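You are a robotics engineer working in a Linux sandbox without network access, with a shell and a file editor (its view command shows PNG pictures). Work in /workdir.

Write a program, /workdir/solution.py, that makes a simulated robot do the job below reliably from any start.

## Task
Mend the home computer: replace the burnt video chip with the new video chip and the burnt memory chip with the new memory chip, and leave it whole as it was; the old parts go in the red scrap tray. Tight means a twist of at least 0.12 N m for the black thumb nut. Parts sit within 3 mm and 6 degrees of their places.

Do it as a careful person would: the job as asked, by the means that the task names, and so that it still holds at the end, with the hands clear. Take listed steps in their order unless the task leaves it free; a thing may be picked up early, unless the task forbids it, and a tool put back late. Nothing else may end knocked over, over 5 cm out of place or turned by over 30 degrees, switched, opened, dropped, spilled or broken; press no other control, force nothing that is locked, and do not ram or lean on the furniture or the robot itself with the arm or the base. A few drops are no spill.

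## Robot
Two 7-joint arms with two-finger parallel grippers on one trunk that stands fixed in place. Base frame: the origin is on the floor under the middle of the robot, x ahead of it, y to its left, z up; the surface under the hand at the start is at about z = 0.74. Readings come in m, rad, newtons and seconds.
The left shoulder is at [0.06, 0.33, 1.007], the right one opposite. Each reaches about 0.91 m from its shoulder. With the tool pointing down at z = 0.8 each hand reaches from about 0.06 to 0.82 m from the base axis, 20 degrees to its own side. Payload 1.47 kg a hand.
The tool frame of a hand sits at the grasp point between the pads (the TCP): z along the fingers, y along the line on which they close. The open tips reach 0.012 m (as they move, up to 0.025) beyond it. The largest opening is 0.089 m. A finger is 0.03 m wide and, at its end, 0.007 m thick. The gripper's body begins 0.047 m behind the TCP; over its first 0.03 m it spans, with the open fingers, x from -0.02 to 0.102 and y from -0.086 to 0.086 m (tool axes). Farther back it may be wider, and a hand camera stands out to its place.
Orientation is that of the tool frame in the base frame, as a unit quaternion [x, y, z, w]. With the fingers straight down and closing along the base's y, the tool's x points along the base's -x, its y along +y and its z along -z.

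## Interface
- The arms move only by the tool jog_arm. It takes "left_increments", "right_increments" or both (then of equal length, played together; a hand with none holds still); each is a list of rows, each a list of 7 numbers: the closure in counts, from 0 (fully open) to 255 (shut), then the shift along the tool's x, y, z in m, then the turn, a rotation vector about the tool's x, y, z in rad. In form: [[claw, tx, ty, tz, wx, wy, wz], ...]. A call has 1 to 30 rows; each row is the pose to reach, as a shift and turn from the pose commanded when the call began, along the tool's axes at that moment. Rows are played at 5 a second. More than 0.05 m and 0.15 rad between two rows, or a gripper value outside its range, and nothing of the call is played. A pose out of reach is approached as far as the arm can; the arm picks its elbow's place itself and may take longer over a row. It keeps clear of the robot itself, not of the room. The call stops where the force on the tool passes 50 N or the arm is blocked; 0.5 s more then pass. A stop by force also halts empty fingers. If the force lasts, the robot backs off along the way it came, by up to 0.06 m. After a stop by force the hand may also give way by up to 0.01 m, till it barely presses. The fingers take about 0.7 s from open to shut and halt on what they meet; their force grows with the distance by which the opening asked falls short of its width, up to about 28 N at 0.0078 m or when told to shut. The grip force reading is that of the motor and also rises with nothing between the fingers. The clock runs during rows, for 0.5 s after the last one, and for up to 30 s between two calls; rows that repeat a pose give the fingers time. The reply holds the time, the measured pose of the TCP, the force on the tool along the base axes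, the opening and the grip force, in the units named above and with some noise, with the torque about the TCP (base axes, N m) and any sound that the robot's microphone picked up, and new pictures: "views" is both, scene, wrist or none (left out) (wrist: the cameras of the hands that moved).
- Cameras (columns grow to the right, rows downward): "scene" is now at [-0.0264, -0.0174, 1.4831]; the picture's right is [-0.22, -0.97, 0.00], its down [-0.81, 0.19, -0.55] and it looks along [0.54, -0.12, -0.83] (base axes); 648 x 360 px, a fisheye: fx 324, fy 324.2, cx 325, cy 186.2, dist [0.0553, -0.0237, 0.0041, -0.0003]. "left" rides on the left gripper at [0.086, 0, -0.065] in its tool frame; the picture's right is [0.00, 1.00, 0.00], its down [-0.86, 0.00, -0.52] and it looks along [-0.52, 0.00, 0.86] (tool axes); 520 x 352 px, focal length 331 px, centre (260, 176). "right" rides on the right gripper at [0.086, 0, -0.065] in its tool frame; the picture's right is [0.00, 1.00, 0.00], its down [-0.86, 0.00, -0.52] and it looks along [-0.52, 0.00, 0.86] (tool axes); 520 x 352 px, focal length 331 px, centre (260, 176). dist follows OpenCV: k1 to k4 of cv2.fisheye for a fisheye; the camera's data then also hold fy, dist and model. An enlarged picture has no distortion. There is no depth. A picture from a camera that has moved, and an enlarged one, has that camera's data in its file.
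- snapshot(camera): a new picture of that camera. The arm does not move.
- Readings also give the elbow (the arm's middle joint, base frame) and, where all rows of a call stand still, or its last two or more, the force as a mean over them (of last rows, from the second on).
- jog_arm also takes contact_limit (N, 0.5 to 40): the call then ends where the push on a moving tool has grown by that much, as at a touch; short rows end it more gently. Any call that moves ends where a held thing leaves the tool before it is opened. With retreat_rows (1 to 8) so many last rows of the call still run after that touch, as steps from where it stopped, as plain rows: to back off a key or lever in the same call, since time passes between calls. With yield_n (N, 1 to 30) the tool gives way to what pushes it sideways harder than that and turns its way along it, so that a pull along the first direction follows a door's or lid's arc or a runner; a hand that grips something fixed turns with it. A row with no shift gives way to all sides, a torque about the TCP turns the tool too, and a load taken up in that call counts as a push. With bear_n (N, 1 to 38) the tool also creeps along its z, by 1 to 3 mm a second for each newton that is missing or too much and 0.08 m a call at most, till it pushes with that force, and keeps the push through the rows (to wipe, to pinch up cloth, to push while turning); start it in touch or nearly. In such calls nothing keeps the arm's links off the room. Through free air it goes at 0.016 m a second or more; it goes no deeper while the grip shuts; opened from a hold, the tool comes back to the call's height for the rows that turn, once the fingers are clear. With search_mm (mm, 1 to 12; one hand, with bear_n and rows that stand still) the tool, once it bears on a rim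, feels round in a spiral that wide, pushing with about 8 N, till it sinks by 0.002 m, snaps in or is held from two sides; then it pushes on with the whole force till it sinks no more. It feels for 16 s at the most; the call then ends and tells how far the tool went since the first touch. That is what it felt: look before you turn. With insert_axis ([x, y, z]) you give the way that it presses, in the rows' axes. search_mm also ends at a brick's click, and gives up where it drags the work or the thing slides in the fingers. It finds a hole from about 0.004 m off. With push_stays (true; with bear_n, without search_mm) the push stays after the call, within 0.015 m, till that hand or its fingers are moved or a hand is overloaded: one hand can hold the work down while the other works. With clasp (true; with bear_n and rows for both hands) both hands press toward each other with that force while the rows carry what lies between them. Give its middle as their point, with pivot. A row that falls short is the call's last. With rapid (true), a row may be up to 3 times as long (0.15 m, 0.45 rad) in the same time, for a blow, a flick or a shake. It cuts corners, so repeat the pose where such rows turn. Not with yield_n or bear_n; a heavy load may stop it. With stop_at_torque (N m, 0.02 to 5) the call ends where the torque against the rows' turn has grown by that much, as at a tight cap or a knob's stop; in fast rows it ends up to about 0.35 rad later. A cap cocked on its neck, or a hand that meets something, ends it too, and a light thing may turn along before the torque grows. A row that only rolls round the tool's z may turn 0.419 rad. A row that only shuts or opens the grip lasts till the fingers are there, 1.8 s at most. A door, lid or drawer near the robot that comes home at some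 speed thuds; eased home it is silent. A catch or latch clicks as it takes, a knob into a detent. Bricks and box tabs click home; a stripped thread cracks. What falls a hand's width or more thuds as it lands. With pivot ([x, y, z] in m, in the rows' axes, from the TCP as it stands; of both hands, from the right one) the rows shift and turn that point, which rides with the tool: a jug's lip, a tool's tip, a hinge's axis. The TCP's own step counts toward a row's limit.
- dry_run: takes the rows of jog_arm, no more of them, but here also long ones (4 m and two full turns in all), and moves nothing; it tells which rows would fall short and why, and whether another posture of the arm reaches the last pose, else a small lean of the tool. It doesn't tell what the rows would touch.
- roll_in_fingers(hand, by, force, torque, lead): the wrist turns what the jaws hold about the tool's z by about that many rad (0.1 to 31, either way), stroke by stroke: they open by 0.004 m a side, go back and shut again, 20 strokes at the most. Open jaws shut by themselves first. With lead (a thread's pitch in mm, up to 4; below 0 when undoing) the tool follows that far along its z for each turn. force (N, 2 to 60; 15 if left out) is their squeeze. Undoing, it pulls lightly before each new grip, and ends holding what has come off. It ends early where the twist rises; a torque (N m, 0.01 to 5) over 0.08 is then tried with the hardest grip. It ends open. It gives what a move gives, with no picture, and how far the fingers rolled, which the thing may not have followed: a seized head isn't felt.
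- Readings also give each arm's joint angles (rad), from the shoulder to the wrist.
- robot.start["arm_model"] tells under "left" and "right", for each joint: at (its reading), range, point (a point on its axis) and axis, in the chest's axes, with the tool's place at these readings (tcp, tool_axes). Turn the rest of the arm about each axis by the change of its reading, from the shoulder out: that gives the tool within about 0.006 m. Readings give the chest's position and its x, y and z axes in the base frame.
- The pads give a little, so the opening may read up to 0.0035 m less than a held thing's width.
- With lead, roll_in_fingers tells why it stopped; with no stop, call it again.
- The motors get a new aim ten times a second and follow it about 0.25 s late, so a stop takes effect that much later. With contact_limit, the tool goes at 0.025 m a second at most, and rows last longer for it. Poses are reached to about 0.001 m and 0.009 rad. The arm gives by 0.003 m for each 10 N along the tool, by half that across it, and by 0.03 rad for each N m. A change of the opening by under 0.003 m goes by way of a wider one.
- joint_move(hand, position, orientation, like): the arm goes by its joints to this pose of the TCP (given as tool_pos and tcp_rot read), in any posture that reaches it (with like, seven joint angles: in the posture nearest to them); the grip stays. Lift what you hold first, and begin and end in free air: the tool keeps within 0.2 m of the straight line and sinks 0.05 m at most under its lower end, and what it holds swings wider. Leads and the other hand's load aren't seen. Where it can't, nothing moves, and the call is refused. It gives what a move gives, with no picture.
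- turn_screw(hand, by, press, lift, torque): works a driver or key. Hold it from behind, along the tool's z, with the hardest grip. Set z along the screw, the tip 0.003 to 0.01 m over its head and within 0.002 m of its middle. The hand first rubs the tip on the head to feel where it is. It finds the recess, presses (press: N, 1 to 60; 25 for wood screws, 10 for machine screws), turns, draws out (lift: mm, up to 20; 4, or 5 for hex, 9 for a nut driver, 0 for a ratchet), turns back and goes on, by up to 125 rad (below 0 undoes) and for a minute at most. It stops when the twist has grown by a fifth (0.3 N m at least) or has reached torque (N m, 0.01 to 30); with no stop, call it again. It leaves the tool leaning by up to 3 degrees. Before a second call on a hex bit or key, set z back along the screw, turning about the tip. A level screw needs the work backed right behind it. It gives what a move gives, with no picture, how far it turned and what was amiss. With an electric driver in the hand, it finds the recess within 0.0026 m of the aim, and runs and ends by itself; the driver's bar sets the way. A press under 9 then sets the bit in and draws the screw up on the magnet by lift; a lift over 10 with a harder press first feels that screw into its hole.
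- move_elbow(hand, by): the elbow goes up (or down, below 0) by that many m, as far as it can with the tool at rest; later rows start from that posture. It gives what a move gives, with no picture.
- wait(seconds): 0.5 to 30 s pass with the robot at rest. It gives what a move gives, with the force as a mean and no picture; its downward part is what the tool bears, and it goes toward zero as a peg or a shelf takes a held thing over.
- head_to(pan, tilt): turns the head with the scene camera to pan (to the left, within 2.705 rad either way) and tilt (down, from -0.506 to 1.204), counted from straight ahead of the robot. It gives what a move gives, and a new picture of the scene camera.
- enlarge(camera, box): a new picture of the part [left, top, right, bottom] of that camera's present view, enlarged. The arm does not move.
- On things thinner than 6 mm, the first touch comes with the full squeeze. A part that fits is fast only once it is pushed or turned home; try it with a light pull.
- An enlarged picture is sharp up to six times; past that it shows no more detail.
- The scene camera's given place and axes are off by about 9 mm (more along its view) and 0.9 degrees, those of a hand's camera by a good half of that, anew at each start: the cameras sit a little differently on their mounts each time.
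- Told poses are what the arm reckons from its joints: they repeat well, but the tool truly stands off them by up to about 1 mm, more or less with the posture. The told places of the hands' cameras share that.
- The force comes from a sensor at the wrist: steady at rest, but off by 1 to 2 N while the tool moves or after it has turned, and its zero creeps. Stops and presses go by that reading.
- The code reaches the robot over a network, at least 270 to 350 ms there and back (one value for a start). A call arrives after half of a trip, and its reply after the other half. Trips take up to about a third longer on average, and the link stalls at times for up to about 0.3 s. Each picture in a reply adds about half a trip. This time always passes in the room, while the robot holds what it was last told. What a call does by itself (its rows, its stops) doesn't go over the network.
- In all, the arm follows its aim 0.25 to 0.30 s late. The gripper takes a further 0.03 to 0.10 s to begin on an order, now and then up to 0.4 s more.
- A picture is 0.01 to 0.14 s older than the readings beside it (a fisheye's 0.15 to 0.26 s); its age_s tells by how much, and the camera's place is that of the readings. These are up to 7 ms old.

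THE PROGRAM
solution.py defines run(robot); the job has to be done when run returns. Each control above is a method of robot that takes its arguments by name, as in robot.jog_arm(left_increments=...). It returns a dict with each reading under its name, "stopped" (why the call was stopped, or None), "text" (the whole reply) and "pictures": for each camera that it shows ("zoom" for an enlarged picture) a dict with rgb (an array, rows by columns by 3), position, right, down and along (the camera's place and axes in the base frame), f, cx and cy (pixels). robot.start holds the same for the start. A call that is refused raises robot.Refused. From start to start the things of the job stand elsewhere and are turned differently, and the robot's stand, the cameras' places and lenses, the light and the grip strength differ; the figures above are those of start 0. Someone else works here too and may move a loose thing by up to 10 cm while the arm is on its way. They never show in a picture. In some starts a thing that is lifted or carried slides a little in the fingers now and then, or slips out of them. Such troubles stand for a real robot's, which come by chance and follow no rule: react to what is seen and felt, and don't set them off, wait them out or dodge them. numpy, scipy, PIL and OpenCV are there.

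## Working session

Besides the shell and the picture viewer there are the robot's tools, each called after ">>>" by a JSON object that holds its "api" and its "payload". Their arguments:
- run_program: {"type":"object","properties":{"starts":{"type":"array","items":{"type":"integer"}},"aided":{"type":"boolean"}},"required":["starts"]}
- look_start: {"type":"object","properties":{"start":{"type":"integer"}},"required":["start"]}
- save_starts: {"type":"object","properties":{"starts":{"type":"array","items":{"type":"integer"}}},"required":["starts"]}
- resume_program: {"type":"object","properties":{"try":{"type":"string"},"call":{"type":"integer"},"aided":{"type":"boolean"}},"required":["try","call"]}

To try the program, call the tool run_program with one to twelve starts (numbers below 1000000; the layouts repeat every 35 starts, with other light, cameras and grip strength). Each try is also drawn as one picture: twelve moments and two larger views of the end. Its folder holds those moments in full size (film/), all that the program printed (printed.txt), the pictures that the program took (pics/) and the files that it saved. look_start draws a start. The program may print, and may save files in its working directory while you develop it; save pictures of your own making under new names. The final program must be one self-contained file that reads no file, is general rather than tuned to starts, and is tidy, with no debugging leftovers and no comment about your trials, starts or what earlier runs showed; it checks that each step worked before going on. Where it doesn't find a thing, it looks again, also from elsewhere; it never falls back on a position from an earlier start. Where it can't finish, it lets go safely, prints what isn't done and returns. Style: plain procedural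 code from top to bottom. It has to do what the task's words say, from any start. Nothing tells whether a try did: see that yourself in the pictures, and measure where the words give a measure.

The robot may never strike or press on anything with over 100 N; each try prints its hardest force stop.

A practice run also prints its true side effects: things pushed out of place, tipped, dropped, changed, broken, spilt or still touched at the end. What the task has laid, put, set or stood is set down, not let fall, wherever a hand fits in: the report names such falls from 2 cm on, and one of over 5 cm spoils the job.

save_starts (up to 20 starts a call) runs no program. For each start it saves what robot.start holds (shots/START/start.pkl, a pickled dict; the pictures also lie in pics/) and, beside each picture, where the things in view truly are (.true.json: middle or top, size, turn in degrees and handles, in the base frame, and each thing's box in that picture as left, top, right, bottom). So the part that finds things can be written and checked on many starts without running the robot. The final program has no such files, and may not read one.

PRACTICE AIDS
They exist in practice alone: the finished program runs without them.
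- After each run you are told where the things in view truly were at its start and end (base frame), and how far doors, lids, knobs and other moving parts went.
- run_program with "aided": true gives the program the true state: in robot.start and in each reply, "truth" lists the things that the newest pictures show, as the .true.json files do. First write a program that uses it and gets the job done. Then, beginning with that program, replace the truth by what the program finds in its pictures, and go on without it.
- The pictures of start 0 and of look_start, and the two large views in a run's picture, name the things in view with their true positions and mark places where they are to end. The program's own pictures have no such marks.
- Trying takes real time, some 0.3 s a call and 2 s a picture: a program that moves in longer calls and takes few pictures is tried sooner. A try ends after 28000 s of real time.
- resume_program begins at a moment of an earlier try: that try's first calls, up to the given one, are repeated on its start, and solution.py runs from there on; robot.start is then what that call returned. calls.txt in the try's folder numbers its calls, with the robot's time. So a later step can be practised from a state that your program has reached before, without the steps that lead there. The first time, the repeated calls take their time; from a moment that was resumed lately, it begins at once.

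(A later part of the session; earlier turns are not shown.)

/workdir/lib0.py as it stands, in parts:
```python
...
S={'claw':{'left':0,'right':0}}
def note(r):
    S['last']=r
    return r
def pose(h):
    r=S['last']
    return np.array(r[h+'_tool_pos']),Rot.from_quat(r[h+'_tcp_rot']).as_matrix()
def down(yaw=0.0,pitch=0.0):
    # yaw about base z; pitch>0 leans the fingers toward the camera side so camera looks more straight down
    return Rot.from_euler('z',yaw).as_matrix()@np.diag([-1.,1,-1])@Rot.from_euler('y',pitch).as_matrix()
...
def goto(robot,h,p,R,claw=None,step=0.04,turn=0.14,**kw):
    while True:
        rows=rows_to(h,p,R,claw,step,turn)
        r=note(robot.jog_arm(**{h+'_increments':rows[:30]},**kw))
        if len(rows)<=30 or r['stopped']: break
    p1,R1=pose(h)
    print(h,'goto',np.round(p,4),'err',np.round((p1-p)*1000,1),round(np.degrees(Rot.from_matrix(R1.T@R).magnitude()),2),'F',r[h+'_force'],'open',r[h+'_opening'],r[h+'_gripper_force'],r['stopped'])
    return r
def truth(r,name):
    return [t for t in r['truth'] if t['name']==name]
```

>>> {"api": "run_program", "payload": {"starts": [0], "aided": true}}

```text
start 0: the program ran to its end; ended at 24 s after 18 calls; force stops 0; side effects: none; picture: runs/003_start0/film.png
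truly, at the start (base frame, m): tin shield middle [0.665, 0.018, 0.777], turned -90.0 degrees; new video chip middle [0.53, -0.008, 0.745], turned -166.0 degrees; new memory chip middle [0.854, 0.099, 0.75], turned -134.0 degrees; sound chip middle [0.627, -0.096, 0.758], turned -90.0 degrees; system chip middle [0.663, -0.096, 0.758], turned -90.0 degrees; black thumb nut middle [0.713, 0.08, 0.791], turned -90.0 degrees; black thumb nut middle [0.713, -0.044, 0.791], turned -90.0 degrees; black thumb nut middle [0.617, -0.044, 0.791], turned -90.0 degrees; scrap top [0.814, -0.099, 0.744], turned -6.0 degrees; control panel middle [0.69, -0.285, 0.753], turned 0.0 degrees; panel rest middle [0.69, -0.285, 0.746], turned 0.0 degrees
truly, at the end (base frame, m): tin shield middle [0.665, 0.018, 0.777], turned -90.0 degrees; new video chip middle [0.53, -0.008, 0.745], turned -166.0 degrees; new memory chip middle [0.854, 0.099, 0.75], turned -134.0 degrees; sound chip middle [0.627, -0.096, 0.758], turned -90.0 degrees; system chip middle [0.663, -0.096, 0.758], turned -90.0 degrees; black thumb nut middle [0.713, 0.08, 0.791], turned -90.0 degrees; black thumb nut middle [0.713, -0.044, 0.791], turned -90.0 degrees; black thumb nut middle [0.617, -0.044, 0.791], turned -90.0 degrees; scrap top [0.814, -0.099, 0.744], turned -6.0 degrees; chip pad middle [0.85, 0.053, 0.744], turned -115.0 degrees; red scrap tray middle [0.814, -0.099, 0.751], turned -6.0 degrees; home computer leaflet middle [1.038, -0.079, 0.873], turned -92.0 degrees; control panel middle [0.69, -0.285, 0.753], turned 0.0 degrees; panel rest middle [0.69, -0.285, 0.746], turned 0.0 degrees; dust washer middle [0.86, -0.325, 0.751], turned 90.0 degrees; washer stand middle [0.86, -0.325, 0.747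], turned 90.0 degrees
.001, 1.0, 0.0, 0.001]
right_force: [0.0, 0.2, -0.1]
right_moment: [-0.02, -0.01, -0.01]
right_opening: 0.0889
right_gripper_force: 0.0
right_joint angles: [1.422, -0.511, -0.813, 2.021, -0.365, 1.492, -2.435]
right_elbow: [0.081, -0.446, 1.28]
left joints allow a turn about the tool's z of: [0.349, -5.76]
chest position: [-0.0002, 0.0001, 1.0069]
chest axes: [[1.0, 0.0, 0.0], [0.0, 1.0, -0.0001], [0.0, 0.0001, 1.0]]
head pan, tilt: [-0.227, 0.986]
2.00 times; it has an f, cx and cy of its own
{'position': array([0.5248, 0.0424, 1.069 ]), 'right': array([-3.e-04,  1.e+00, -3.e-04]), 'down': array([9.901e-01, 3.000e-04, 1.401e-01]), 'along': array([ 1.401e-01, -3.000e-04, -9.901e-01]), 'f': 661.3, 'cx': 260.0, 'cy': 232.0, 'age_s': 0.03, 'rgb': (352, 520, 3)}
1.00 times; it has an f, cx and cy of its own
{'position': array([0.5248, 0.0424, 1.0691]), 'right': array([-5.e-04,  1.e+00, -2.e-04]), 'down': array([9.901e-01, 5.000e-04, 1.404e-01]), 'along': array([ 1.404e-01, -1.000e-04, -9.901e-01]), 'f': 330.6, 'cx': 260.0, 'cy': 176.0, 'age_s': 0.048, 'rgb': (352, 520, 3)}
left goto [0.66 0.02 0.86] err [-0.8  0.2  0.8] 0.43 F [-0.1, 0.1, -0.3] open 0.0889 0.0 None
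left goto [ 0.53  -0.008  0.79 ] err [ 1.5 -0.3  0. ] 0.41 F [0.0, 0.2, 0.0] open 0.0889 0.0 None
left goto [ 0.53  -0.008  0.79 ] err [1.6 1.2 0. ] 9.02 F [0.2, -0.1, 0.4] open 0.0889 0.1 None
left goto [ 0.53  -0.008  0.9  ] err [-1.1 -0.7 -0.5] 0.11 F [0.2, 0.2, -0.2] open 0.0889 0.0 None
left goto [0.83 0.07 0.83] err [-115.5  -29.1   25.9] 0.32 F [-0.1, 0.2, 0.0] open 0.0889 0.0 None
t: 22.4
left_tool_pos: [0.7145, 0.0409, 0.8559]
left_tcp_rot: [0.002, 1.0, 0.0, -0.002]
left_force: [-0.1, 0.2, 0.0]
left_moment: [-0.04, -0.02, 0.0]
left_opening: 0.0889
left_gripper_force: 0.0
left_joint angles: [0.237, 1.421, 1.576, 0.358, -1.52, 1.714, -2.546]
left_elbow: [0.3291, 0.2111, 1.0511]
left hand out of reach, approached as far as the arm can: row 6 (row 6: the arm is stretched; short by 0.041 m and 0.0 rad)
right_tool_pos: [0.421, -0.1928, 1.0794]
right_tcp_rot: [0.0, 1.0, 0.0, 0.001]
right_force: [-0.2, -0.1, -0.2]
right_moment: [0.0, -0.03, 0.0]
right_opening: 0.0889
right_gripper_force: 0.0
right_joint angles: [1.422, -0.511, -0.813, 2.021, -0.365, 1.494, -2.435]
right_elbow: [0.081, -0.446, 1.28]
left joints allow a turn about the tool's z of: [0.524, -5.585]
chest position: [-0.0003, -0.0001, 1.0069]
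chest axes: [[1.0, 0.0, 0.0], [0.0, 1.0, 0.0], [0.0, 0.0, 1.0]]
head pan, tilt: [-0.227, 0.986]
```

```bash
cd /workdir; ls runs/003_start0 runs/003_start0/*; cat runs/003_start0/calls.txt | cut -c1-200; head -c 5000 runs/003_start0/printed.txt; cat > mont.py <<'E'
import sys,cv2,numpy as np
out=sys.argv[1]; cols=int(sys.argv[2]); fs=sys.argv[3:]
ims=[cv2.imread(f) for f in fs]
H=max(i.shape[0] for i in ims);W=max(i.shape[1] for i in ims)
rows=(len(ims)+cols-1)//cols
o=np.zeros((rows*H,cols*W,3),np.uint8)
for k,(i,f) in enumerate(zip(ims,fs)):
    i=i.copy(); cv2.putText(i,f.split('/')[-1][:-4],(2,12),0,0.45,(0,255,255),1)
    o[k//cols*H:k//cols*H+i.shape[0],k%cols*W:k%cols*W+i.shape[1]]=i
cv2.imwrite(out,o)
E
python3 mont.py tmp/a.png 3 $(ls runs/003_start0/pics/*.png | grep -v 000_ | head -6);python3 mont.py tmp/b.png 3 $(ls runs/003_start0/pics/*.png | grep -v 000_ | tail -n +7)
```

```text
runs/003_start0/calls.txt
runs/003_start0/film.png
runs/003_start0/printed.txt
runs/003_start0/solution.py

runs/003_start0:
calls.txt
film
film.png
pics
printed.txt
solution.py

runs/003_start0/film:
00_0s.png
01_6s.png
02_6s.png
03_9s.png
04_9s.png
05_12s.png
06_12s.png
07_16s.png
08_16s.png
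09_22s.png
10_22s.png
11_24s.png

runs/003_start0/pics:
000_left.json
000_left.png
000_right.json
000_right.png
000_scene.json
000_scene.png
001_zoom.json
001_zoom.png
002_zoom.json
002_zoom.png
003_zoom.json
003_zoom.png
004_zoom.json
004_zoom.png
005_zoom.json
005_zoom.png
006_zoom.json
006_zoom.png
007_left.json
007_left.png
009_zoom.json
009_zoom.png
010_zoom.json
010_zoom.png
011_left.json
011_left.png
011_scene.json
011_scene.png
012_zoom.json
012_zoom.png
013_left.json
013_left.png
013_scene.json
013_scene.png
014_zoom.json
014_zoom.png
015_left.json
015_left.png
015_scene.json
015_scene.png
016_zoom.json
016_zoom.png
018_left.json
018_left.png
018_scene.json
018_scene.png
019_zoom.json
019_zoom.png
1 0.2 s enlarge
2 0.8 s enlarge
3 1.4 s enlarge
4 1.9 s enlarge
5 2.5 s enlarge
6 3.1 s enlarge
7 6.1 s jog_arm
8 6.6 s enlarge
9 7.3 s enlarge
10 9.4 s jog_arm
11 10.3 s enlarge
12 12.2 s jog_arm
13 13.0 s enlarge
14 16.4 s jog_arm
15 17.2 s enlarge
16 20.1 s jog_arm
17 22.4 s jog_arm
18 23.2 s enlarge
<class 'list'> [{'name': 'tin shield', 'centre': [0.665, 0.018, 0.777], 'size': [0.148, 0.12, 0.048], 'yaw': -90.0, 'tilt': 0, 'foot_top_z': [0.752, 0.801]}, {'name': 'new video chip', 'centre': [0.53, -0.008, 0.745], 'size': [0.051, 0.016, 0.009], 'yaw': -166.0, 'tilt': 0, 'foot_top_z': [0.74, 0.749]}, {'name': 'new memory chip', 'centre': [0.854, 0.099, 0.75], 'size': [0.036, 0.016, 0.009], 'yaw': -134.0, 'tilt': 19, 'foot_top_z': [0.74, 0.761]}, {'name': 'sound chip', 'centre': [0.627, -0.096, 0.758], 'size': [0.036, 0.016, 0.009], 'yaw': -90.0, 'tilt': 0, 'foot_top_z': [0.753, 0.762]}, {'name': 'system chip', 'centre': [0.663, -0.096, 0.758], 'size': [0.036, 0.016, 0.009], 'yaw': -90.0, 'tilt': 0, 'foot_top_z': [0.753, 0.762]}, {'name': 'black thumb nut', 'centre':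 [0.713, 0.08, 0.791], 'size': [0.02, 0.02, 0.016], 'yaw': -90.0, 'tilt': 0, 'foot_top_z': [0.783, 0.799]}, {'name': 'black thumb nut', 'centre': [0.713, -0.044, 0.791], 'size': [0.02, 0.02, 0.016], 'yaw': -90.0, 'tilt': 0, 'foot_top_z': [0.783, 0.799]}, {'name': 'black thumb nut', 'centre': [0.617, -0.044, 0.791], 'size': [0.02, 0.02, 0.016], 'yaw': -90.0, 'tilt': 0, 'foot_top_z': [0.783, 0.799]}, {'name': 'scrap', 'top': [0.814, -0.099, 0.744], 'size': [0.119, 0.084], 'yaw': -6.0}, {'name': 'control panel', 'centre': [0.69, -0.285, 0.753], 'size': [0.22, 0.15, 0.003], 'yaw': 0.0, 'tilt': 0, 'foot_top_z': [0.752, 0.755]}, {'name': 'panel rest', 'centre': [0.69, -0.285, 0.746], 'size': [0.132, 0.1, 0.012], 'yaw': 0.0, 'tilt': 0, 'foot_top_z': [0.74, 0.752]}]
['Refused', 'start']
4.02 times; it has an f, cx and cy of its own
{'position': array([-0.0264, -0.0174,  1.4831]), 'right': array([-0.2253, -0.9743,  0.    ]), 'down': array([-0.8125,  0.1879, -0.5518]), 'along': array([ 0.5376, -0.1243, -0.834 ]), 'f': 1303.2, 'cx': 558.7, 'cy': 945.0, 'age_s': 0.209, 'rgb': (648, 648, 3)}
left goto [0.66 0.   0.93] err [-80.2  43.2  45.4] 8.33 F [0.3, 0.4, -0.3] open 0.0889 0.0 None
t: 6.1
left_tool_pos: [0.5798, 0.0432, 0.9754]
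left_tcp_rot: [-0.002, 0.98, 0.0, -0.201]
left_force: [0.3, 0.4, -0.3]
left_moment: [-0.03, 0.05, 0.02]
left_opening: 0.0889
left_gripper_force: 0.0
left_joint angles: [0.476, 1.073, -0.286, 0.356, 0.424, 2.098, -2.704]
left_elbow: [0.317, 0.2141, 1.1032]
left hand out of reach, approached as far as the arm can: row 8 (row 8: the arm is stretched; short by 0.025 m and 0.035 rad)
right_tool_pos: [0.4211, -0.1924, 1.0794]
right_tcp_rot: [-0.001, 1.0, 0.0, 0.001]
right_force: [0.0, 0.2, -0.1]
right_moment: [-0.02, -0.01, -0.01]
right_opening: 0.0889
right_gripper_force: 0.0
right_joint angles: [1.422, -0.511, -0.813, 2.021, -0.365, 1.492, -2.435]
right_elbow: [0.081, -0.446, 1.28]
left joints allow a turn about the tool's z of: [0.349, -5.76]
chest position: [-0.0002, 0.0001, 1.0069]
chest axes: [[1.0, 0.0, 0.0], [0.0, 1.0, -0.0001], [0.0, 0.0001, 1.0]]
head pan, tilt: [-0.227, 0.986]
2.00 times; it has an f, cx and cy of its own
{'position': array([0.5248, 0.0424, 1.069 ]), 'right': array([-3.e-04,  1.e+00, -3.e-04]), 'down': array([9.901e-01, 3.000e-04, 1.401e-01]), 'along': array([ 1.401e-01, -3.000e-04, -9.901e-01]), 'f': 661.3, 'cx': 260.0, 'cy': 232.0, 'age_s': 0.03, 'rgb': (352, 520, 3)}
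1.00 times; it has an f, cx and cy of its own
{'position': array([0.5248, 0.0424, 1.0691]), 'right': array([-5.e-04,  1.e+00, -2.e-04]), 'down': array([9.901e-01, 5.000e-04, 1.404e-01]), 'along': array([ 1.404e-01, -1.000e-04, -9.901e-01]), 'f': 330.6, 'cx': 260.0, 'cy': 176.0, 'age_s': 0.048, 'rgb': (352, 520, 3)}
left goto [0.66 0.02 0.86] err [-0.8  0.2  0.8] 0.43 F [-0.1, 0.1, -0.3] open 0.0889 0.0 None
left goto [ 0.53  -0.008  0.79 ] err [ 1.5 -0.3  0. ] 0.41 F [0.0, 0.2, 0.0] open 0.0889 0.0 None
left goto [ 0.53  -0.008  0.79 ] err [1.6 1.2 0. ] 9.02 F [0.2, -0.1, 0.4] open 0.0889 0.1 None
left goto [ 0.53  -0.008  0.9  ] err [-1.1 -0.7 -0.5] 0.11 F [0.2, 0.2, -0.2] open 0.0889 0.0 None
left goto [0.83 0.07 0.83] err [-115.5  -29.1   25.9] 0.32 F [-0.1, 0.2, 0.0] open 0.0889 0.0 None
t: 22.4
left_tool_pos: [0.7145, 0.0409, 0.8559]
left_tcp_rot: [0.002, 1.0, 0.0, -0.002]
left_force: [-0.1, 0.2, 0.0]
left_moment: [-0.04, -0.02, 0.0]
left_opening: 0.0889
left_gripper_force: 0.0
left_joint angles: [0.237, 1.421, 1.576, 0.358, -1.52, 1.714, -2.546]
left_elbow: [0.3291, 0.2111, 1.0511]
left hand out of reach, approached as far as the arm can: row 6 (row 6: the arm is stretched; short by 0.041 m and 0.0 rad)
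right_tool_pos: [0.421, -0.1928, 1.0794]
right_tcp_rot: [0.0, 1.0, 0.0, 0.001]
right_force: [-0.2, -0.1, -0.2]
right_moment: [0.0, -0.03, 0.0]
right_opening: 0.0889
right_gripper_force: 0.0
right_joint angles: [1.422, -0.511, -0.813, 2.021, -0.365, 1.494, -2.435]
right_elbow: [0.081, -0.446, 1.28]
left joints allow a turn about the tool's z of: [0.524, -5.585]
chest position: [-0.0003, -0.0001, 1.0069]
chest axes: [[1.0, 0.0, 0.0], [0.0, 1.0, 0.0], [0.0, 0.0, 1.0]]
head pan, tilt: [-0.227, 0.986]
```

View /workdir/tmp/a.png

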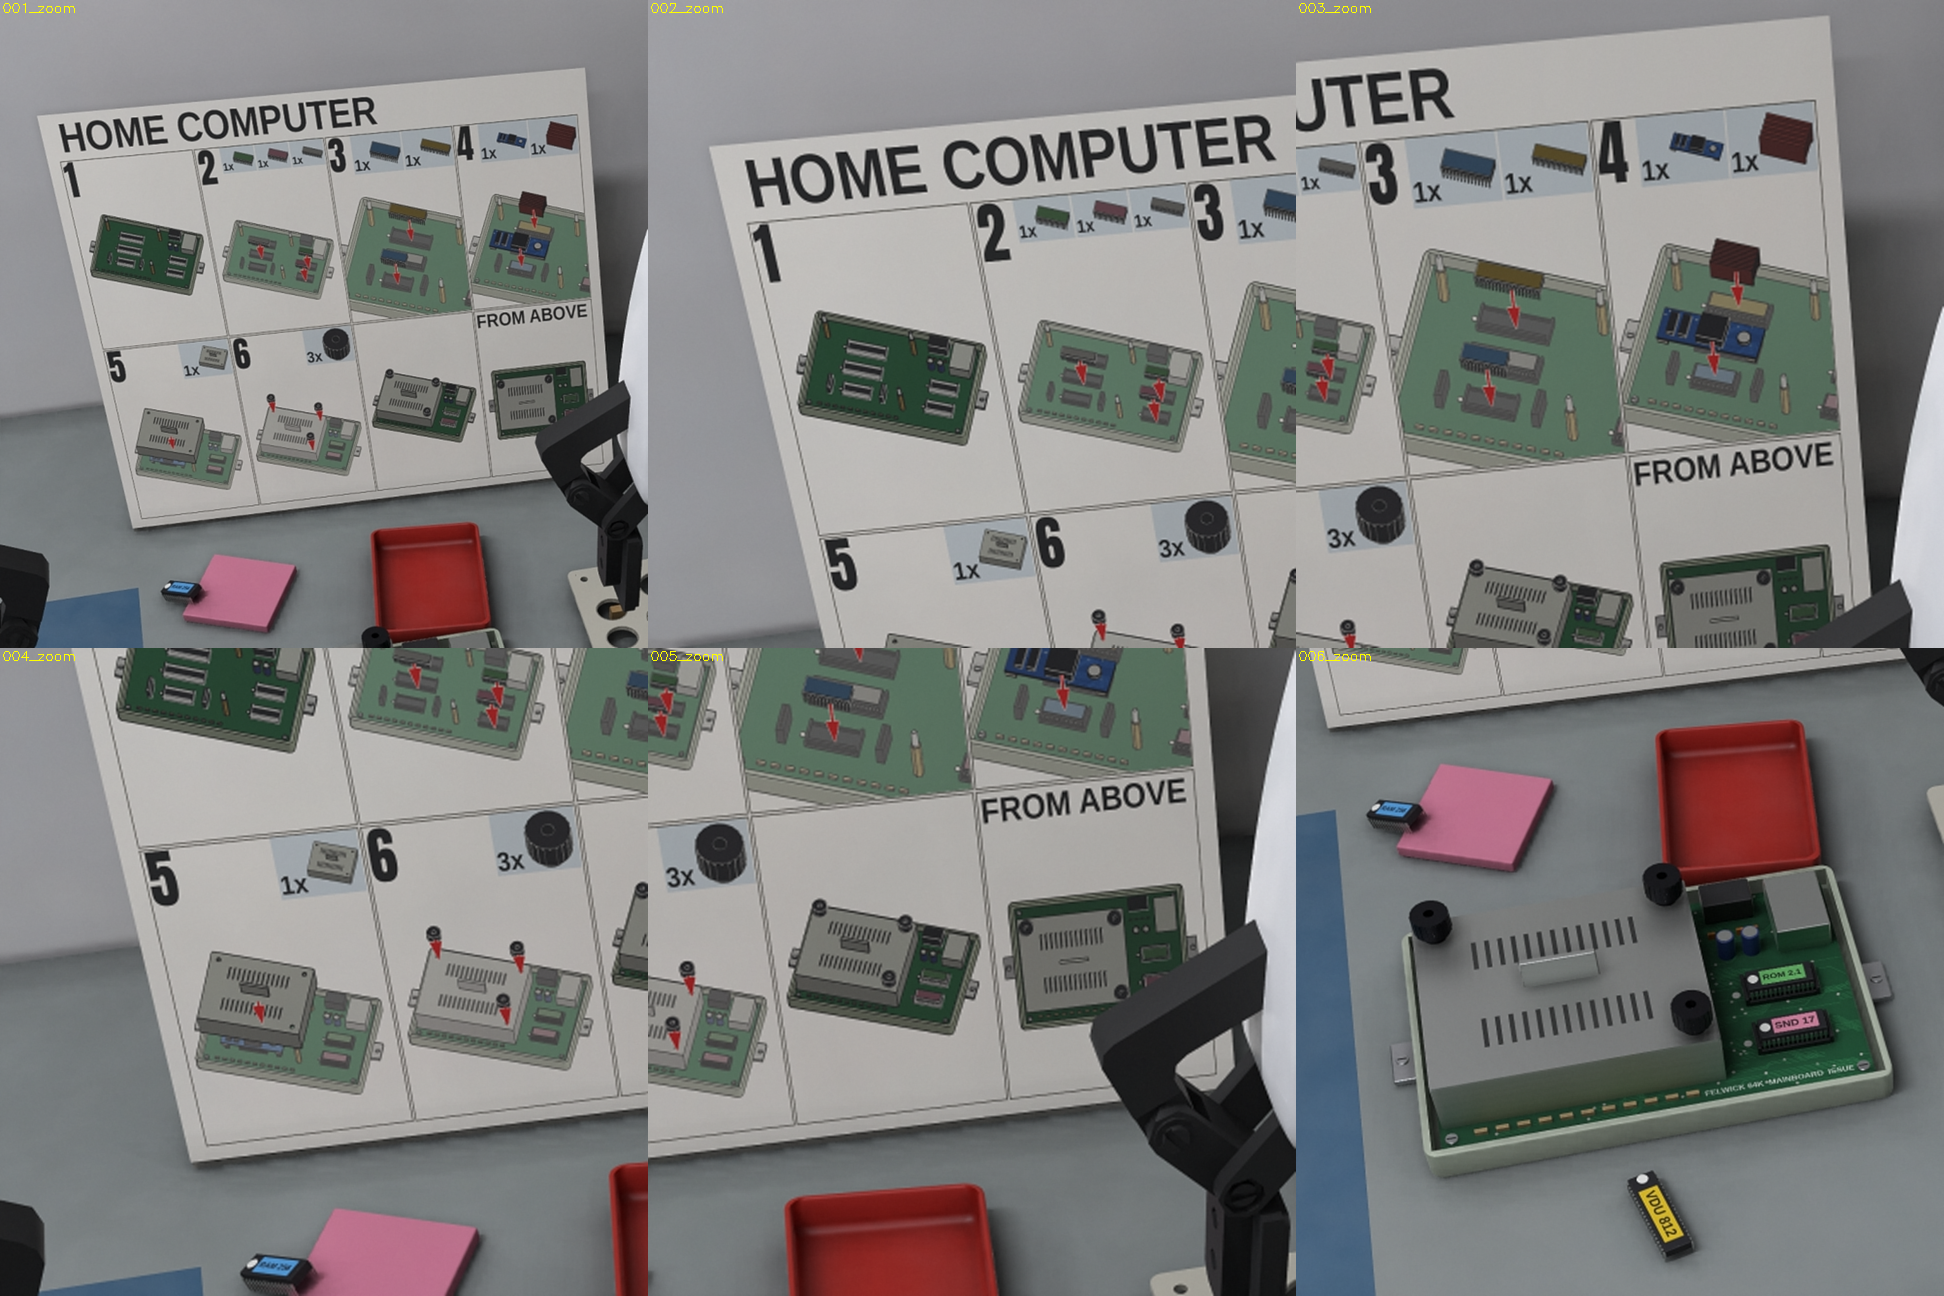

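View /workdir/tmp/b.png

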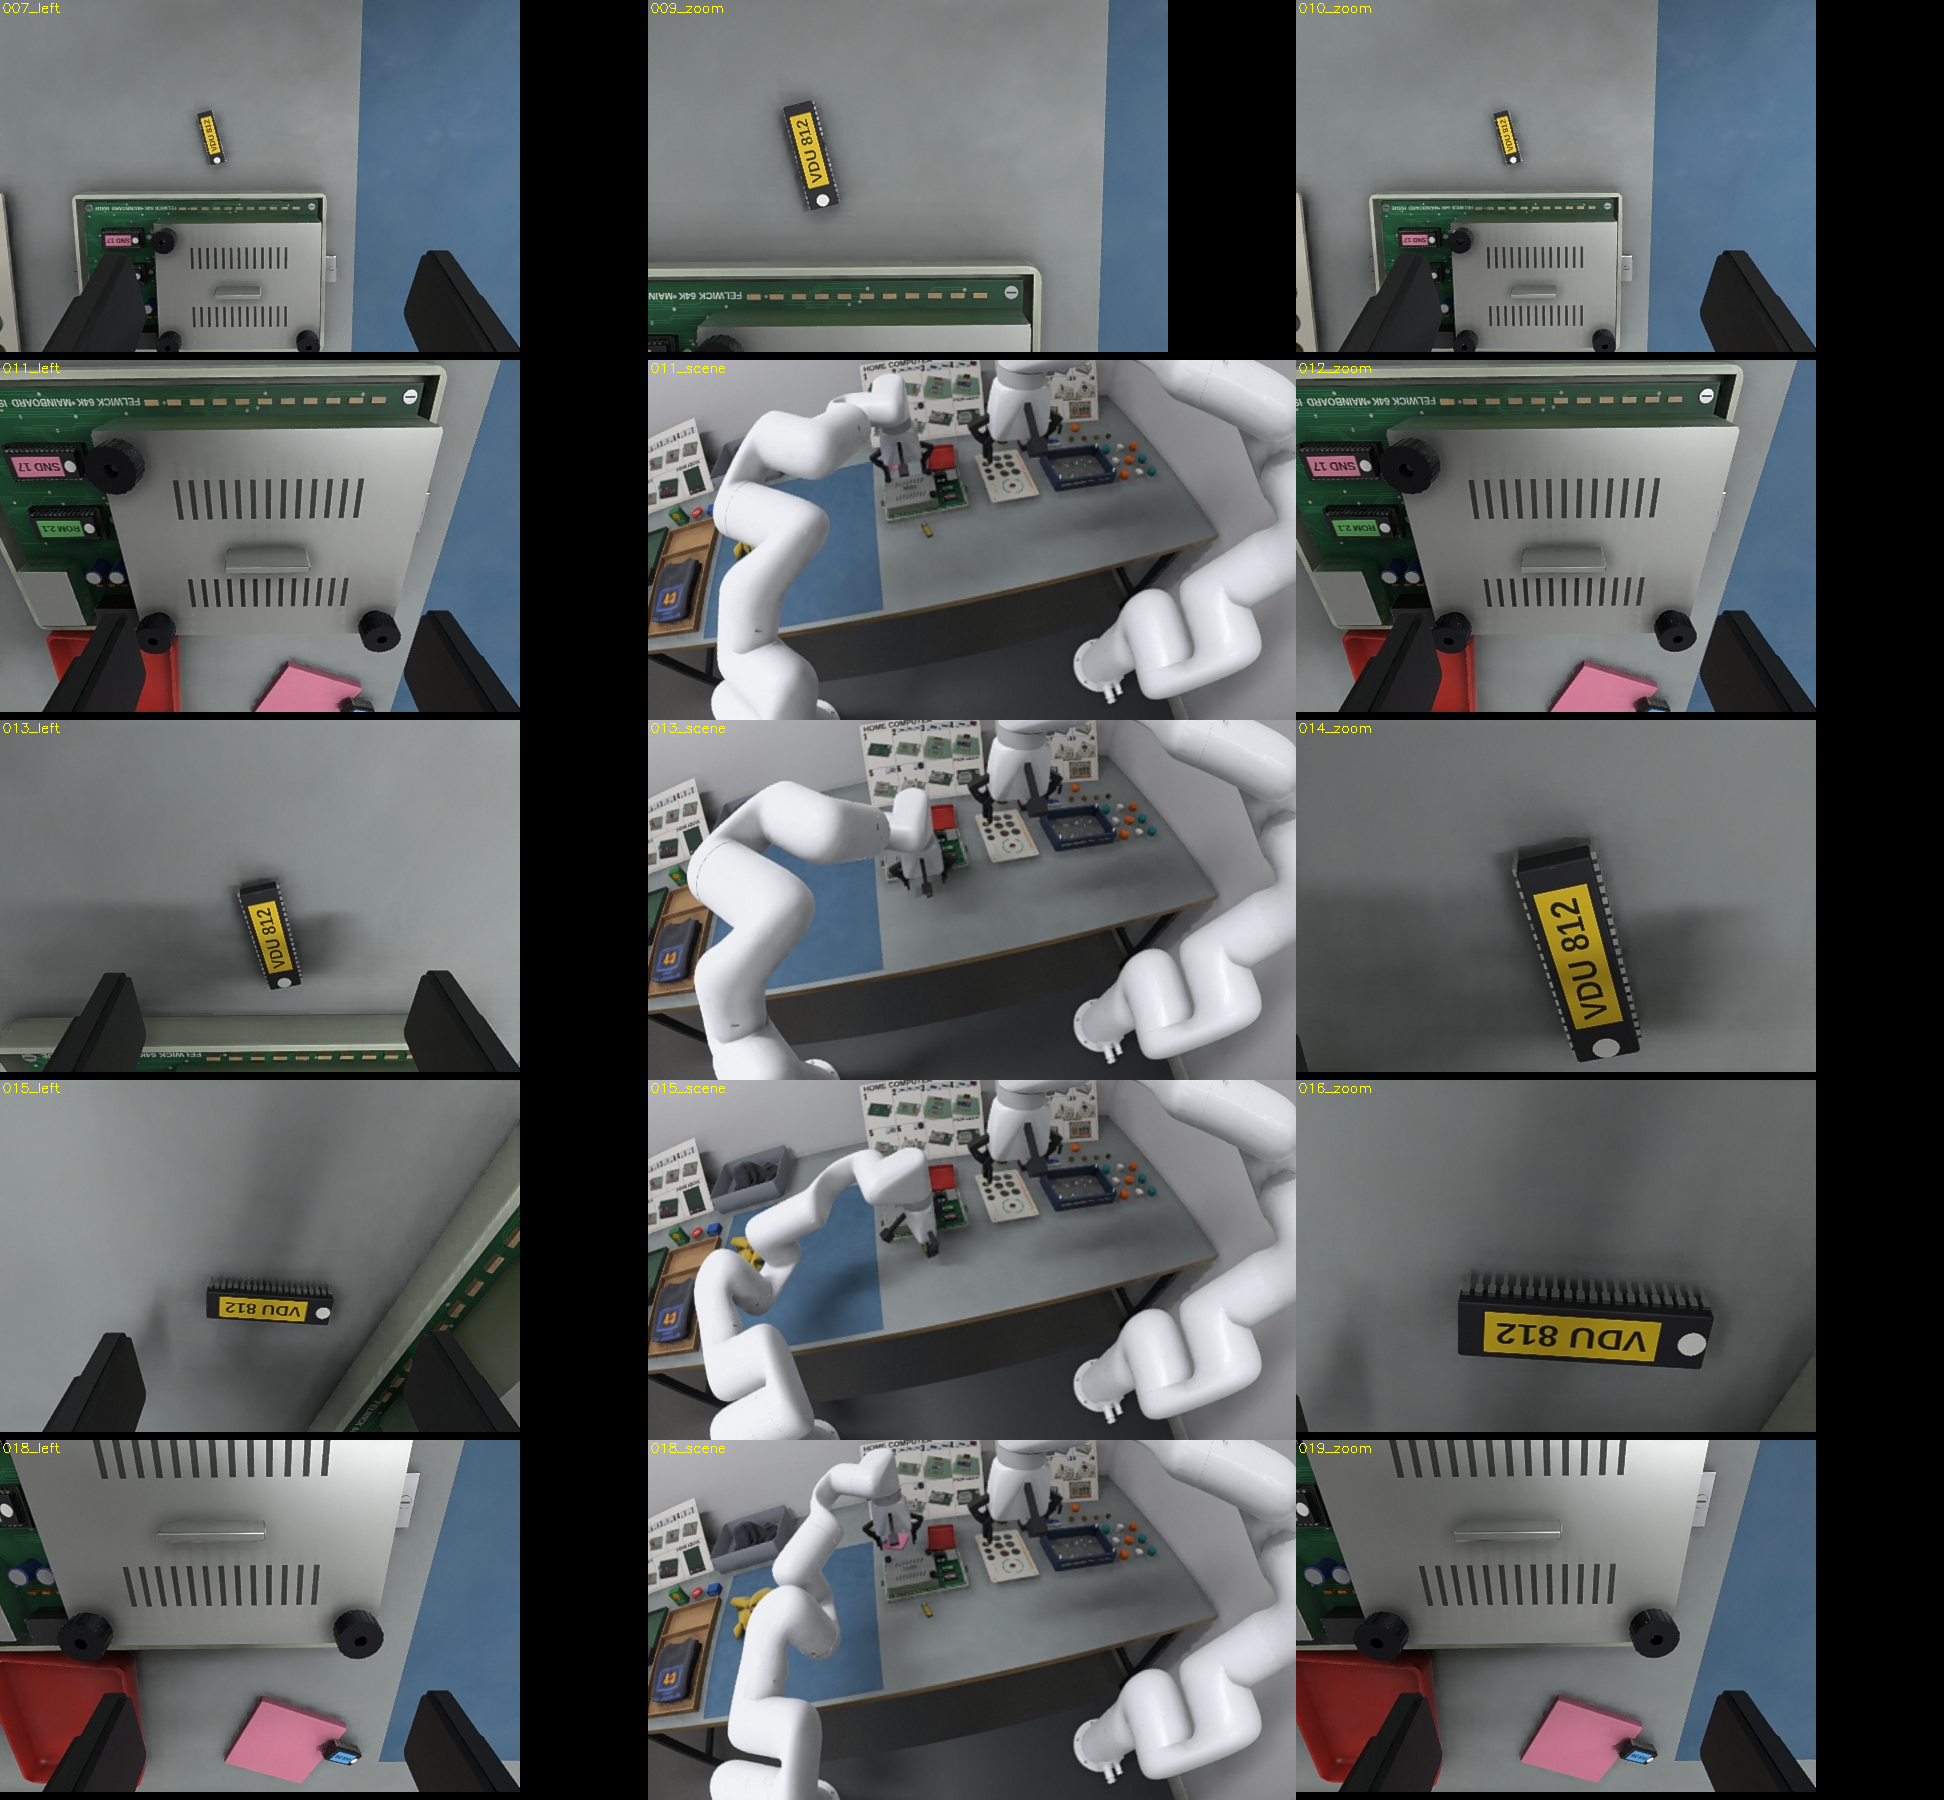

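```bash
cd /workdir; cat >> lib0.py <<'E'
def extra(r):
    skip=('left_','right_','chest','head','t:')
    return ' | '.join(l for l in r['text'].split('\n') if not l.startswith(skip))
def st(r,h):
    print('   t',r['t'],r[h+'_tool_pos'],'yaw',round(np.degrees(np.arctan2(-pose(h)[1][0,1],pose(h)[1][1,1])),1),'F',r[h+'_force'],'M',r[h+'_moment'],'open',r[h+'_opening'],r[h+'_gripper_force'],'q',r[h+'_joint angles'],r['stopped'],extra(r))
    return r
def grip(robot,h,c,**kw):
    S['claw'][h]=c
    return st(note(robot.jog_arm(**{h+'_increments':[[c,0,0,0,0,0,0]]},**kw)),h)
E
cat lib0.py > solution.py; cat >> solution.py <<'E'
def run(robot):
    r=note(robot.start)
    c=np.array(truth(r,'tin shield')[0]['centre']); c[2]=0
    h='left'
    for k,(dx,dy) in enumerate([(0.048,0.062),(0.048,-0.062),(-0.048,-0.062)]):
        p=c+[dx,dy,0.811]
        R=down(1.57)
        st(goto(robot,h,p+[0,0,0.05],R,claw=140),h)
        goto(robot,h,p+[0,0,0.02],R,views='wrist')
        goto(robot,h,p,R,contact_limit=5)
        goto(robot,h,p,R)
        for i in range(4):
            r=st(note(robot.roll_in_fingers(hand=h,by=-20,lead=-1.0,force=20,torque=0.4)),h)
            print({k:v for k,v in r.items() if not k.startswith(('left','right','chest','head','text','truth'))})
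            if r[h+'_gripper_force']>5: break
        S['claw'][h]=255
        r=note(robot.snapshot(camera='left'))
        print(truth(r,'black thumb nut'))
        p1,R1=pose(h)
        r=goto(robot,h,p1+[0,0,0.04],R1,views='wrist',step=0.01)
        q=np.array([0.42,0.10+0.05*k,0.768])
        goto(robot,h,q+[0,0,0.09],R)
        st(goto(robot,h,q+[0,0,0.015],R),h)
        st(goto(robot,h,q-[0,0,0.005],R,contact_limit=3),h)
        grip(robot,h,140)
        r=goto(robot,h,q+[0,0,0.09],R,views='wrist')
        print(truth(r,'black thumb nut'))
    r=goto(robot,h,c+[0,0,0.88],down(0),views='wrist',claw=0)
E
```

```text
(no output)
```

>>> {"api": "run_program", "payload": {"starts": [3], "aided": true}}

```text
start 3: the program crashed; ended at 177 s after 8 calls; force stops 0; side effects: pc nut0 is still touched; picture: runs/004_start3/film.png
truly, at the start (base frame, m): tin shield middle [0.565, 0.018, 0.777], turned -90.0 degrees; new video chip middle [0.696, 0.074, 0.748], turned 123.0 degrees; new memory chip middle [0.385, -0.014, 0.745], turned 155.0 degrees; sound chip middle [0.527, -0.096, 0.758], turned -90.0 degrees; system chip middle [0.563, -0.096, 0.758], turned -90.0 degrees; black thumb nut middle [0.613, 0.08, 0.791], turned -90.0 degrees; black thumb nut middle [0.613, -0.044, 0.791], turned -90.0 degrees; black thumb nut middle [0.517, -0.044, 0.791], turned -90.0 degrees; scrap top [0.74, -0.085, 0.744], turned -90.0 degrees; control panel middle [0.59, -0.285, 0.753], turned 0.0 degrees; panel rest middle [0.59, -0.285, 0.746], turned 0.0 degrees; arcade stick case middle [0.565, -0.53, 0.771], turned -90.0 degrees; lever unit middle [0.725, -0.405, 0.781], turned -90.0 degrees; chip pad middle [0.75, 0.069, 0.744], turned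 -81.0 degrees; dust washer middle [0.76, -0.325, 0.751], turned 90.0 degrees
truly, at the end (base frame, m): tin shield middle [0.565, 0.018, 0.777], turned -90.0 degrees; new video chip middle [0.696, 0.074, 0.748], turned 123.0 degrees; new memory chip middle [0.385, -0.014, 0.745], turned 155.0 degrees; sound chip middle [0.527, -0.096, 0.758], turned -90.0 degrees; system chip middle [0.563, -0.096, 0.758], turned -90.0 degrees; black thumb nut middle [0.613, 0.08, 0.802], turned -20.0 degrees; black thumb nut middle [0.613, -0.044, 0.791], turned -90.0 degrees; black thumb nut middle [0.517, -0.044, 0.791], turned -90.0 degrees; scrap top [0.74, -0.085, 0.744], turned -90.0 degrees; chip pad middle [0.75, 0.069, 0.744], turned -81.0 degrees; red scrap tray middle [0.74, -0.085, 0.751], turned -90.0 degrees; control panel middle [0.59, -0.285, 0.753], turned 0.0 degrees; home computer leaflet middle [0.912, -0.09, 0.873], turned -92.0 degrees; panel rest middle [0.59, -0.285, 0.746], turned 0.0 degrees; arcade stick case middle [0.565, -0.53, 0.771], turned -90.0 degrees; dust washer middle [0.76, -0.325, 0.751], turned 90.0 degrees
 [-0.3 -0.5 -1.1] 0.16 F [0.0, -1.7, -0.7] open 0.0396 0.0 None
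   t 3.3 [0.6127, 0.0795, 0.8599] yaw 89.8 F [0.0, -1.7, -0.7] M [0.16, -0.09, 0.06] open 0.0396 0.0 q [0.983, 0.698, -0.733, 1.557, 0.506, 1.087, -1.445] None left joints allow a turn about the tool's z of: [1.745, -4.712]
left goto [0.613 0.08  0.831] err [0.7 0.3 1.8] 0.26 F [-0.2, -1.6, -0.7] open 0.0396 0.1 None
left goto [0.613 0.08  0.811] err [-0.4  0.3 -0.2] 0.12 F [0.1, 0.0, 0.3] open 0.0396 0.1 None
left goto [0.613 0.08  0.811] err [ 0.2 -0.9 -0.4] 0.36 F [0.0, 0.0, 0.0] open 0.0396 0.1 None
   t 72.5 [0.6129, 0.0807, 0.8129] yaw -20.7 F [0.0, 1.4, 0.2] M [-0.15, 0.08, -0.05] open 0.0295 0.0 q [0.984, 0.759, -0.716, 1.611, 0.578, 0.976, 2.861] None fingers rolled: -16.93 | strokes: 6
{'stopped': None, 't': 72.5, 'fingers rolled': -16.93, 'strokes': 6, 'pictures': {}}
   t 145.7 [0.6129, 0.0808, 0.8164] yaw -20.2 F [0.1, 1.5, 0.1] M [-0.18, 0.1, -0.04] open 0.03 0.1 q [0.848, 0.689, -0.527, 1.614, 0.4, 0.939, 2.974] None fingers rolled: -15.708 | strokes: 6
{'stopped': None, 't': 145.7, 'fingers rolled': -15.708, 'strokes': 6, 'pictures': {}}
   t 175.9 [0.6123, 0.08, 0.823] yaw -20.1 F [-0.2, 1.1, 0.1] M [-0.1, 0.05, -0.04] open 0.0199 28.1 q [0.829, 0.675, -0.504, 1.606, 0.368, 0.953, 2.995] it has come off its thread and is still held fingers rolled: -6.283 | strokes: 3 | stopped: it has come off its thread and is still held
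{'stopped': 'it has come off its thread and is still held', 't': 175.9, 'fingers rolled': -6.283, 'strokes': 3, 'pictures': {}}
[{'name': 'black thumb nut', 'centre': [0.613, 0.08, 0.802], 'size': [0.02, 0.02, 0.016], 'yaw': -20.0, 'tilt': 0, 'foot_top_z': [0.794, 0.81]}, {'name': 'black thumb nut', 'centre': [0.613, -0.044, 0.791], 'size': [0.02, 0.02, 0.016], 'yaw': -90.0, 'tilt': 0, 'foot_top_z': [0.783, 0.799]}, {'name': 'black thumb nut', 'centre': [0.517, -0.044, 0.791], 'size': [0.02, 0.02, 0.016], 'yaw': -90.0, 'tilt': 0, 'foot_top_z': [0.783, 0.799]}]
Traceback (most recent call last):
  File "solution.py", line 56, in run
    p1,R1=pose(h)
          ~~~~^^^
  File "solution.py", line 9, in pose
    return np.array(r[h+'_tool_pos']),Rot.from_quat(r[h+'_tcp_rot']).as_matrix()
                    ~^^^^^^^^^^^^^^^
KeyError: 'left_tool_pos'
```

```bash
cd /workdir; d=$(ls -d runs/* | tail -1); echo $d; head -c 9000 $d/printed.txt; python3 mont.py tmp/a.png 3 $(ls $d/pics/*.png | grep -v 000_ )
```

```text
runs/004_start3
left goto [0.613 0.08  0.861] err [-0.3 -0.5 -1.1] 0.16 F [0.0, -1.7, -0.7] open 0.0396 0.0 None
   t 3.3 [0.6127, 0.0795, 0.8599] yaw 89.8 F [0.0, -1.7, -0.7] M [0.16, -0.09, 0.06] open 0.0396 0.0 q [0.983, 0.698, -0.733, 1.557, 0.506, 1.087, -1.445] None left joints allow a turn about the tool's z of: [1.745, -4.712]
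left goto [0.613 0.08  0.831] err [0.7 0.3 1.8] 0.26 F [-0.2, -1.6, -0.7] open 0.0396 0.1 None
left goto [0.613 0.08  0.811] err [-0.4  0.3 -0.2] 0.12 F [0.1, 0.0, 0.3] open 0.0396 0.1 None
left goto [0.613 0.08  0.811] err [ 0.2 -0.9 -0.4] 0.36 F [0.0, 0.0, 0.0] open 0.0396 0.1 None
   t 72.5 [0.6129, 0.0807, 0.8129] yaw -20.7 F [0.0, 1.4, 0.2] M [-0.15, 0.08, -0.05] open 0.0295 0.0 q [0.984, 0.759, -0.716, 1.611, 0.578, 0.976, 2.861] None fingers rolled: -16.93 | strokes: 6
{'stopped': None, 't': 72.5, 'fingers rolled': -16.93, 'strokes': 6, 'pictures': {}}
   t 145.7 [0.6129, 0.0808, 0.8164] yaw -20.2 F [0.1, 1.5, 0.1] M [-0.18, 0.1, -0.04] open 0.03 0.1 q [0.848, 0.689, -0.527, 1.614, 0.4, 0.939, 2.974] None fingers rolled: -15.708 | strokes: 6
{'stopped': None, 't': 145.7, 'fingers rolled': -15.708, 'strokes': 6, 'pictures': {}}
   t 175.9 [0.6123, 0.08, 0.823] yaw -20.1 F [-0.2, 1.1, 0.1] M [-0.1, 0.05, -0.04] open 0.0199 28.1 q [0.829, 0.675, -0.504, 1.606, 0.368, 0.953, 2.995] it has come off its thread and is still held fingers rolled: -6.283 | strokes: 3 | stopped: it has come off its thread and is still held
{'stopped': 'it has come off its thread and is still held', 't': 175.9, 'fingers rolled': -6.283, 'strokes': 3, 'pictures': {}}
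[{'name': 'black thumb nut', 'centre': [0.613, 0.08, 0.802], 'size': [0.02, 0.02, 0.016], 'yaw': -20.0, 'tilt': 0, 'foot_top_z': [0.794, 0.81]}, {'name': 'black thumb nut', 'centre': [0.613, -0.044, 0.791], 'size': [0.02, 0.02, 0.016], 'yaw': -90.0, 'tilt': 0, 'foot_top_z': [0.783, 0.799]}, {'name': 'black thumb nut', 'centre': [0.517, -0.044, 0.791], 'size': [0.02, 0.02, 0.016], 'yaw': -90.0, 'tilt': 0, 'foot_top_z': [0.783, 0.799]}]
Traceback (most recent call last):
  File "solution.py", line 56, in run
    p1,R1=pose(h)
          ~~~~^^^
  File "solution.py", line 9, in pose
    return np.array(r[h+'_tool_pos']),Rot.from_quat(r[h+'_tcp_rot']).as_matrix()
                    ~^^^^^^^^^^^^^^^
KeyError: 'left_tool_pos'
```

```bash
cd /workdir; sed -i "s/^    S\['last'\]=r/    if 'left_tool_pos' in r: S['last']=r/" lib0.py
cat lib0.py > solution.py; cat >> solution.py <<'E'
import time
def run(robot):
    r=note(robot.start)
    T0=time.time()
    c=np.array(truth(r,'tin shield')[0]['centre']); c[2]=0
    h='left'
    for k,(dx,dy) in enumerate([(0.048,0.062),(0.048,-0.062),(-0.048,-0.062)]):
        p=c+[dx,dy,0.811]
        R=down(0)
        goto(robot,h,p+[0,0,0.05],R,claw=140)
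        goto(robot,h,p,R,contact_limit=5)
        for i in range(4):
            r=st(note(robot.roll_in_fingers(hand=h,by=-31,lead=-1.5,force=20,**({'torque':0.4} if i==0 else {}))),h)
            if r[h+'_gripper_force']>5: break
        print('real',time.time()-T0)
        S['claw'][h]=255
        p1,R1=pose(h)
        r=goto(robot,h,p1+[0,0,0.04],R1,views='wrist',step=0.01)
        q=np.array([0.42,0.15+0.05*k,0.768])
        goto(robot,h,q+[0,0,0.09],R)
        goto(robot,h,q+[0,0,0.015],R)
        goto(robot,h,q-[0,0,0.005],R,contact_limit=3)
        grip(robot,h,140)
        r=goto(robot,h,q+[0,0,0.09],R,views='wrist')
    r=goto(robot,h,c+[0,0,0.88],down(0),views='wrist',claw=0)
    print('real',time.time()-T0)
E
```

```text
(no output)
```

>>> {"api": "run_program", "payload": {"starts": [3], "aided": true}}

```text
start 3: the program ran to its end; ended at 223 s after 30 calls; force stops 0; side effects: none; picture: runs/005_start3/film.png
truly, at the start (base frame, m): tin shield middle [0.565, 0.018, 0.777], turned -90.0 degrees; new video chip middle [0.696, 0.074, 0.748], turned 123.0 degrees; new memory chip middle [0.385, -0.014, 0.745], turned 155.0 degrees; sound chip middle [0.527, -0.096, 0.758], turned -90.0 degrees; system chip middle [0.563, -0.096, 0.758], turned -90.0 degrees; black thumb nut middle [0.613, 0.08, 0.791], turned -90.0 degrees; black thumb nut middle [0.613, -0.044, 0.791], turned -90.0 degrees; black thumb nut middle [0.517, -0.044, 0.791], turned -90.0 degrees; scrap top [0.74, -0.085, 0.744], turned -90.0 degrees; control panel middle [0.59, -0.285, 0.753], turned 0.0 degrees; panel rest middle [0.59, -0.285, 0.746], turned 0.0 degrees; arcade stick case middle [0.565, -0.53, 0.771], turned -90.0 degrees; lever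 unit middle [0.725, -0.405, 0.781], turned -90.0 degrees; chip pad middle [0.75, 0.069, 0.744], turned -81.0 degrees; dust washer middle [0.76, -0.325, 0.751], turned 90.0 degrees
truly, at the end (base frame, m): tin shield middle [0.565, 0.018, 0.777], turned -90.0 degrees; new video chip middle [0.696, 0.074, 0.748], turned 123.0 degrees; new memory chip middle [0.385, -0.014, 0.745], turned 155.0 degrees; sound chip middle [0.527, -0.096, 0.758], turned -90.0 degrees; system chip middle [0.563, -0.096, 0.758], turned -90.0 degrees; black thumb nut middle [0.419, 0.15, 0.748], turned 86.0 degrees; black thumb nut middle [0.613, -0.044, 0.791], turned -90.0 degrees; black thumb nut middle [0.517, -0.044, 0.791], turned -90.0 degrees; scrap top [0.74, -0.085, 0.744], turned -90.0 degrees; chip pad middle [0.75, 0.069, 0.744], turned -81.0 degrees; red scrap tray middle [0.74, -0.085, 0.751], turned -90.0 degrees; control panel middle [0.59, -0.285, 0.753], turned 0.0 degrees; panel rest middle [0.59, -0.285, 0.746], turned 0.0 degrees; home computer leaflet middle [0.912, -0.09, 0.873], turned -92.0 degrees; dust washer middle [0.76, -0.325, 0.751], turned 90.0 degrees; washer stand middle [0.76, -0.325, 0.747], turned 90.0 degrees
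 q [1.422, 1.55, -1.806, 1.497, 1.569, 1.812, 3.06] the jaws are shut, and hold nothing fingers rolled: 0.0 | strokes: 0 | stopped: the jaws are shut, and hold nothing
real 216.40581607818604
left goto [0.5663 0.0024 0.8986] err [ -0.8  -1.4 -16.9] 0.47 F [0.0, -0.1, 0.2] open 0.0 22.8 None
left goto [0.42  0.2   0.858] err [-1.1  0.2  0.7] 0.26 F [0.2, -0.3, 0.0] open 0.0 22.7 None
left goto [0.42  0.2   0.783] err [ 0.4  0.2 -0.4] 0.38 F [0.2, 0.1, -0.1] open 0.0 22.9 None
left goto [0.42  0.2   0.763] err [0.4 0.2 1.4] 0.36 F [0.0, 0.1, 0.4] open 0.0 23.0 stopped in row 1 (left hand): the force on the tool changed by as much as was asked; the commanded pose now lies on the row's line, as far along as the tool got
   t 201.3 [0.4203, 0.2003, 0.7644] yaw -0.2 F [-0.1, 0.0, 0.0] M [0.0, -0.02, 0.0] open 0.04 0.1 q [1.85, 1.705, -1.618, 2.44, 1.625, 1.703, 2.555] None left joints allow a turn about the tool's z of: [5.585, -0.349]
left goto [0.42  0.2   0.858] err [-0.7 -0.8  0. ] 0.54 F [0.1, 0.0, -0.3] open 0.04 0.0 None
left goto [ 0.517 -0.044  0.861] err [-13.3  33.5  -0.4] 0.16 F [-0.1, 0.3, 0.2] open 0.04 0.0 None
left goto [ 0.517 -0.044  0.811] err [-14.7  30.7  46.6] 0.7 F [0.5, 0.1, 0.1] open 0.04 0.1 None
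   t 209.1 [0.5024, -0.0131, 0.8577] yaw -0.6 F [0.4, -0.2, 0.1] M [0.03, 0.06, 0.0] open 0.0 22.9 q [1.642, 1.571, -1.815, 1.71, 1.534, 1.813, 3.056] the jaws are shut, and hold nothing fingers rolled: 0.0 | strokes: 0 | stopped: the jaws are shut, and hold nothing
real 234.1362328529358
left goto [ 0.5024 -0.0131  0.8977] err [ 0.5  0.2 -0.7] 0.11 F [-0.1, -0.2, -0.3] open 0.0 23.2 None
left goto [0.42  0.25  0.858] err [-1.5  0.4  0.4] 0.11 F [0.0, 0.0, -0.3] open 0.0 22.7 None
left goto [0.42  0.25  0.783] err [ 0.7 -0.3  0. ] 0.28 F [0.2, 0.2, 0.1] open 0.0 23.1 None
left goto [0.42  0.25  0.763] err [ 0.1 -0.7  1.3] 0.28 F [-0.1, -0.1, 0.3] open 0.0 22.7 stopped in row 1 (left hand): the force on the tool changed by as much as was asked; the commanded pose now lies on the row's line, as far along as the tool got
   t 218.5 [0.4201, 0.2493, 0.7643] yaw 0.1 F [0.2, 0.0, 0.0] M [0.0, 0.03, 0.0] open 0.04 0.1 q [1.759, 1.714, -1.616, 2.484, 1.621, 1.716, 2.426] None left joints allow a turn about the tool's z of: [5.411, -0.524]
left goto [0.42  0.25  0.858] err [-0.5  0.2  0.3] 0.38 F [-0.1, -0.3, -0.2] open 0.04 0.2 None
left goto [0.565 0.018 0.88 ] err [-1.2 -1.5 -0.2] 0.28 F [0.1, -0.1, -0.1] open 0.0888 0.0 None
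real 249.68624663352966
```

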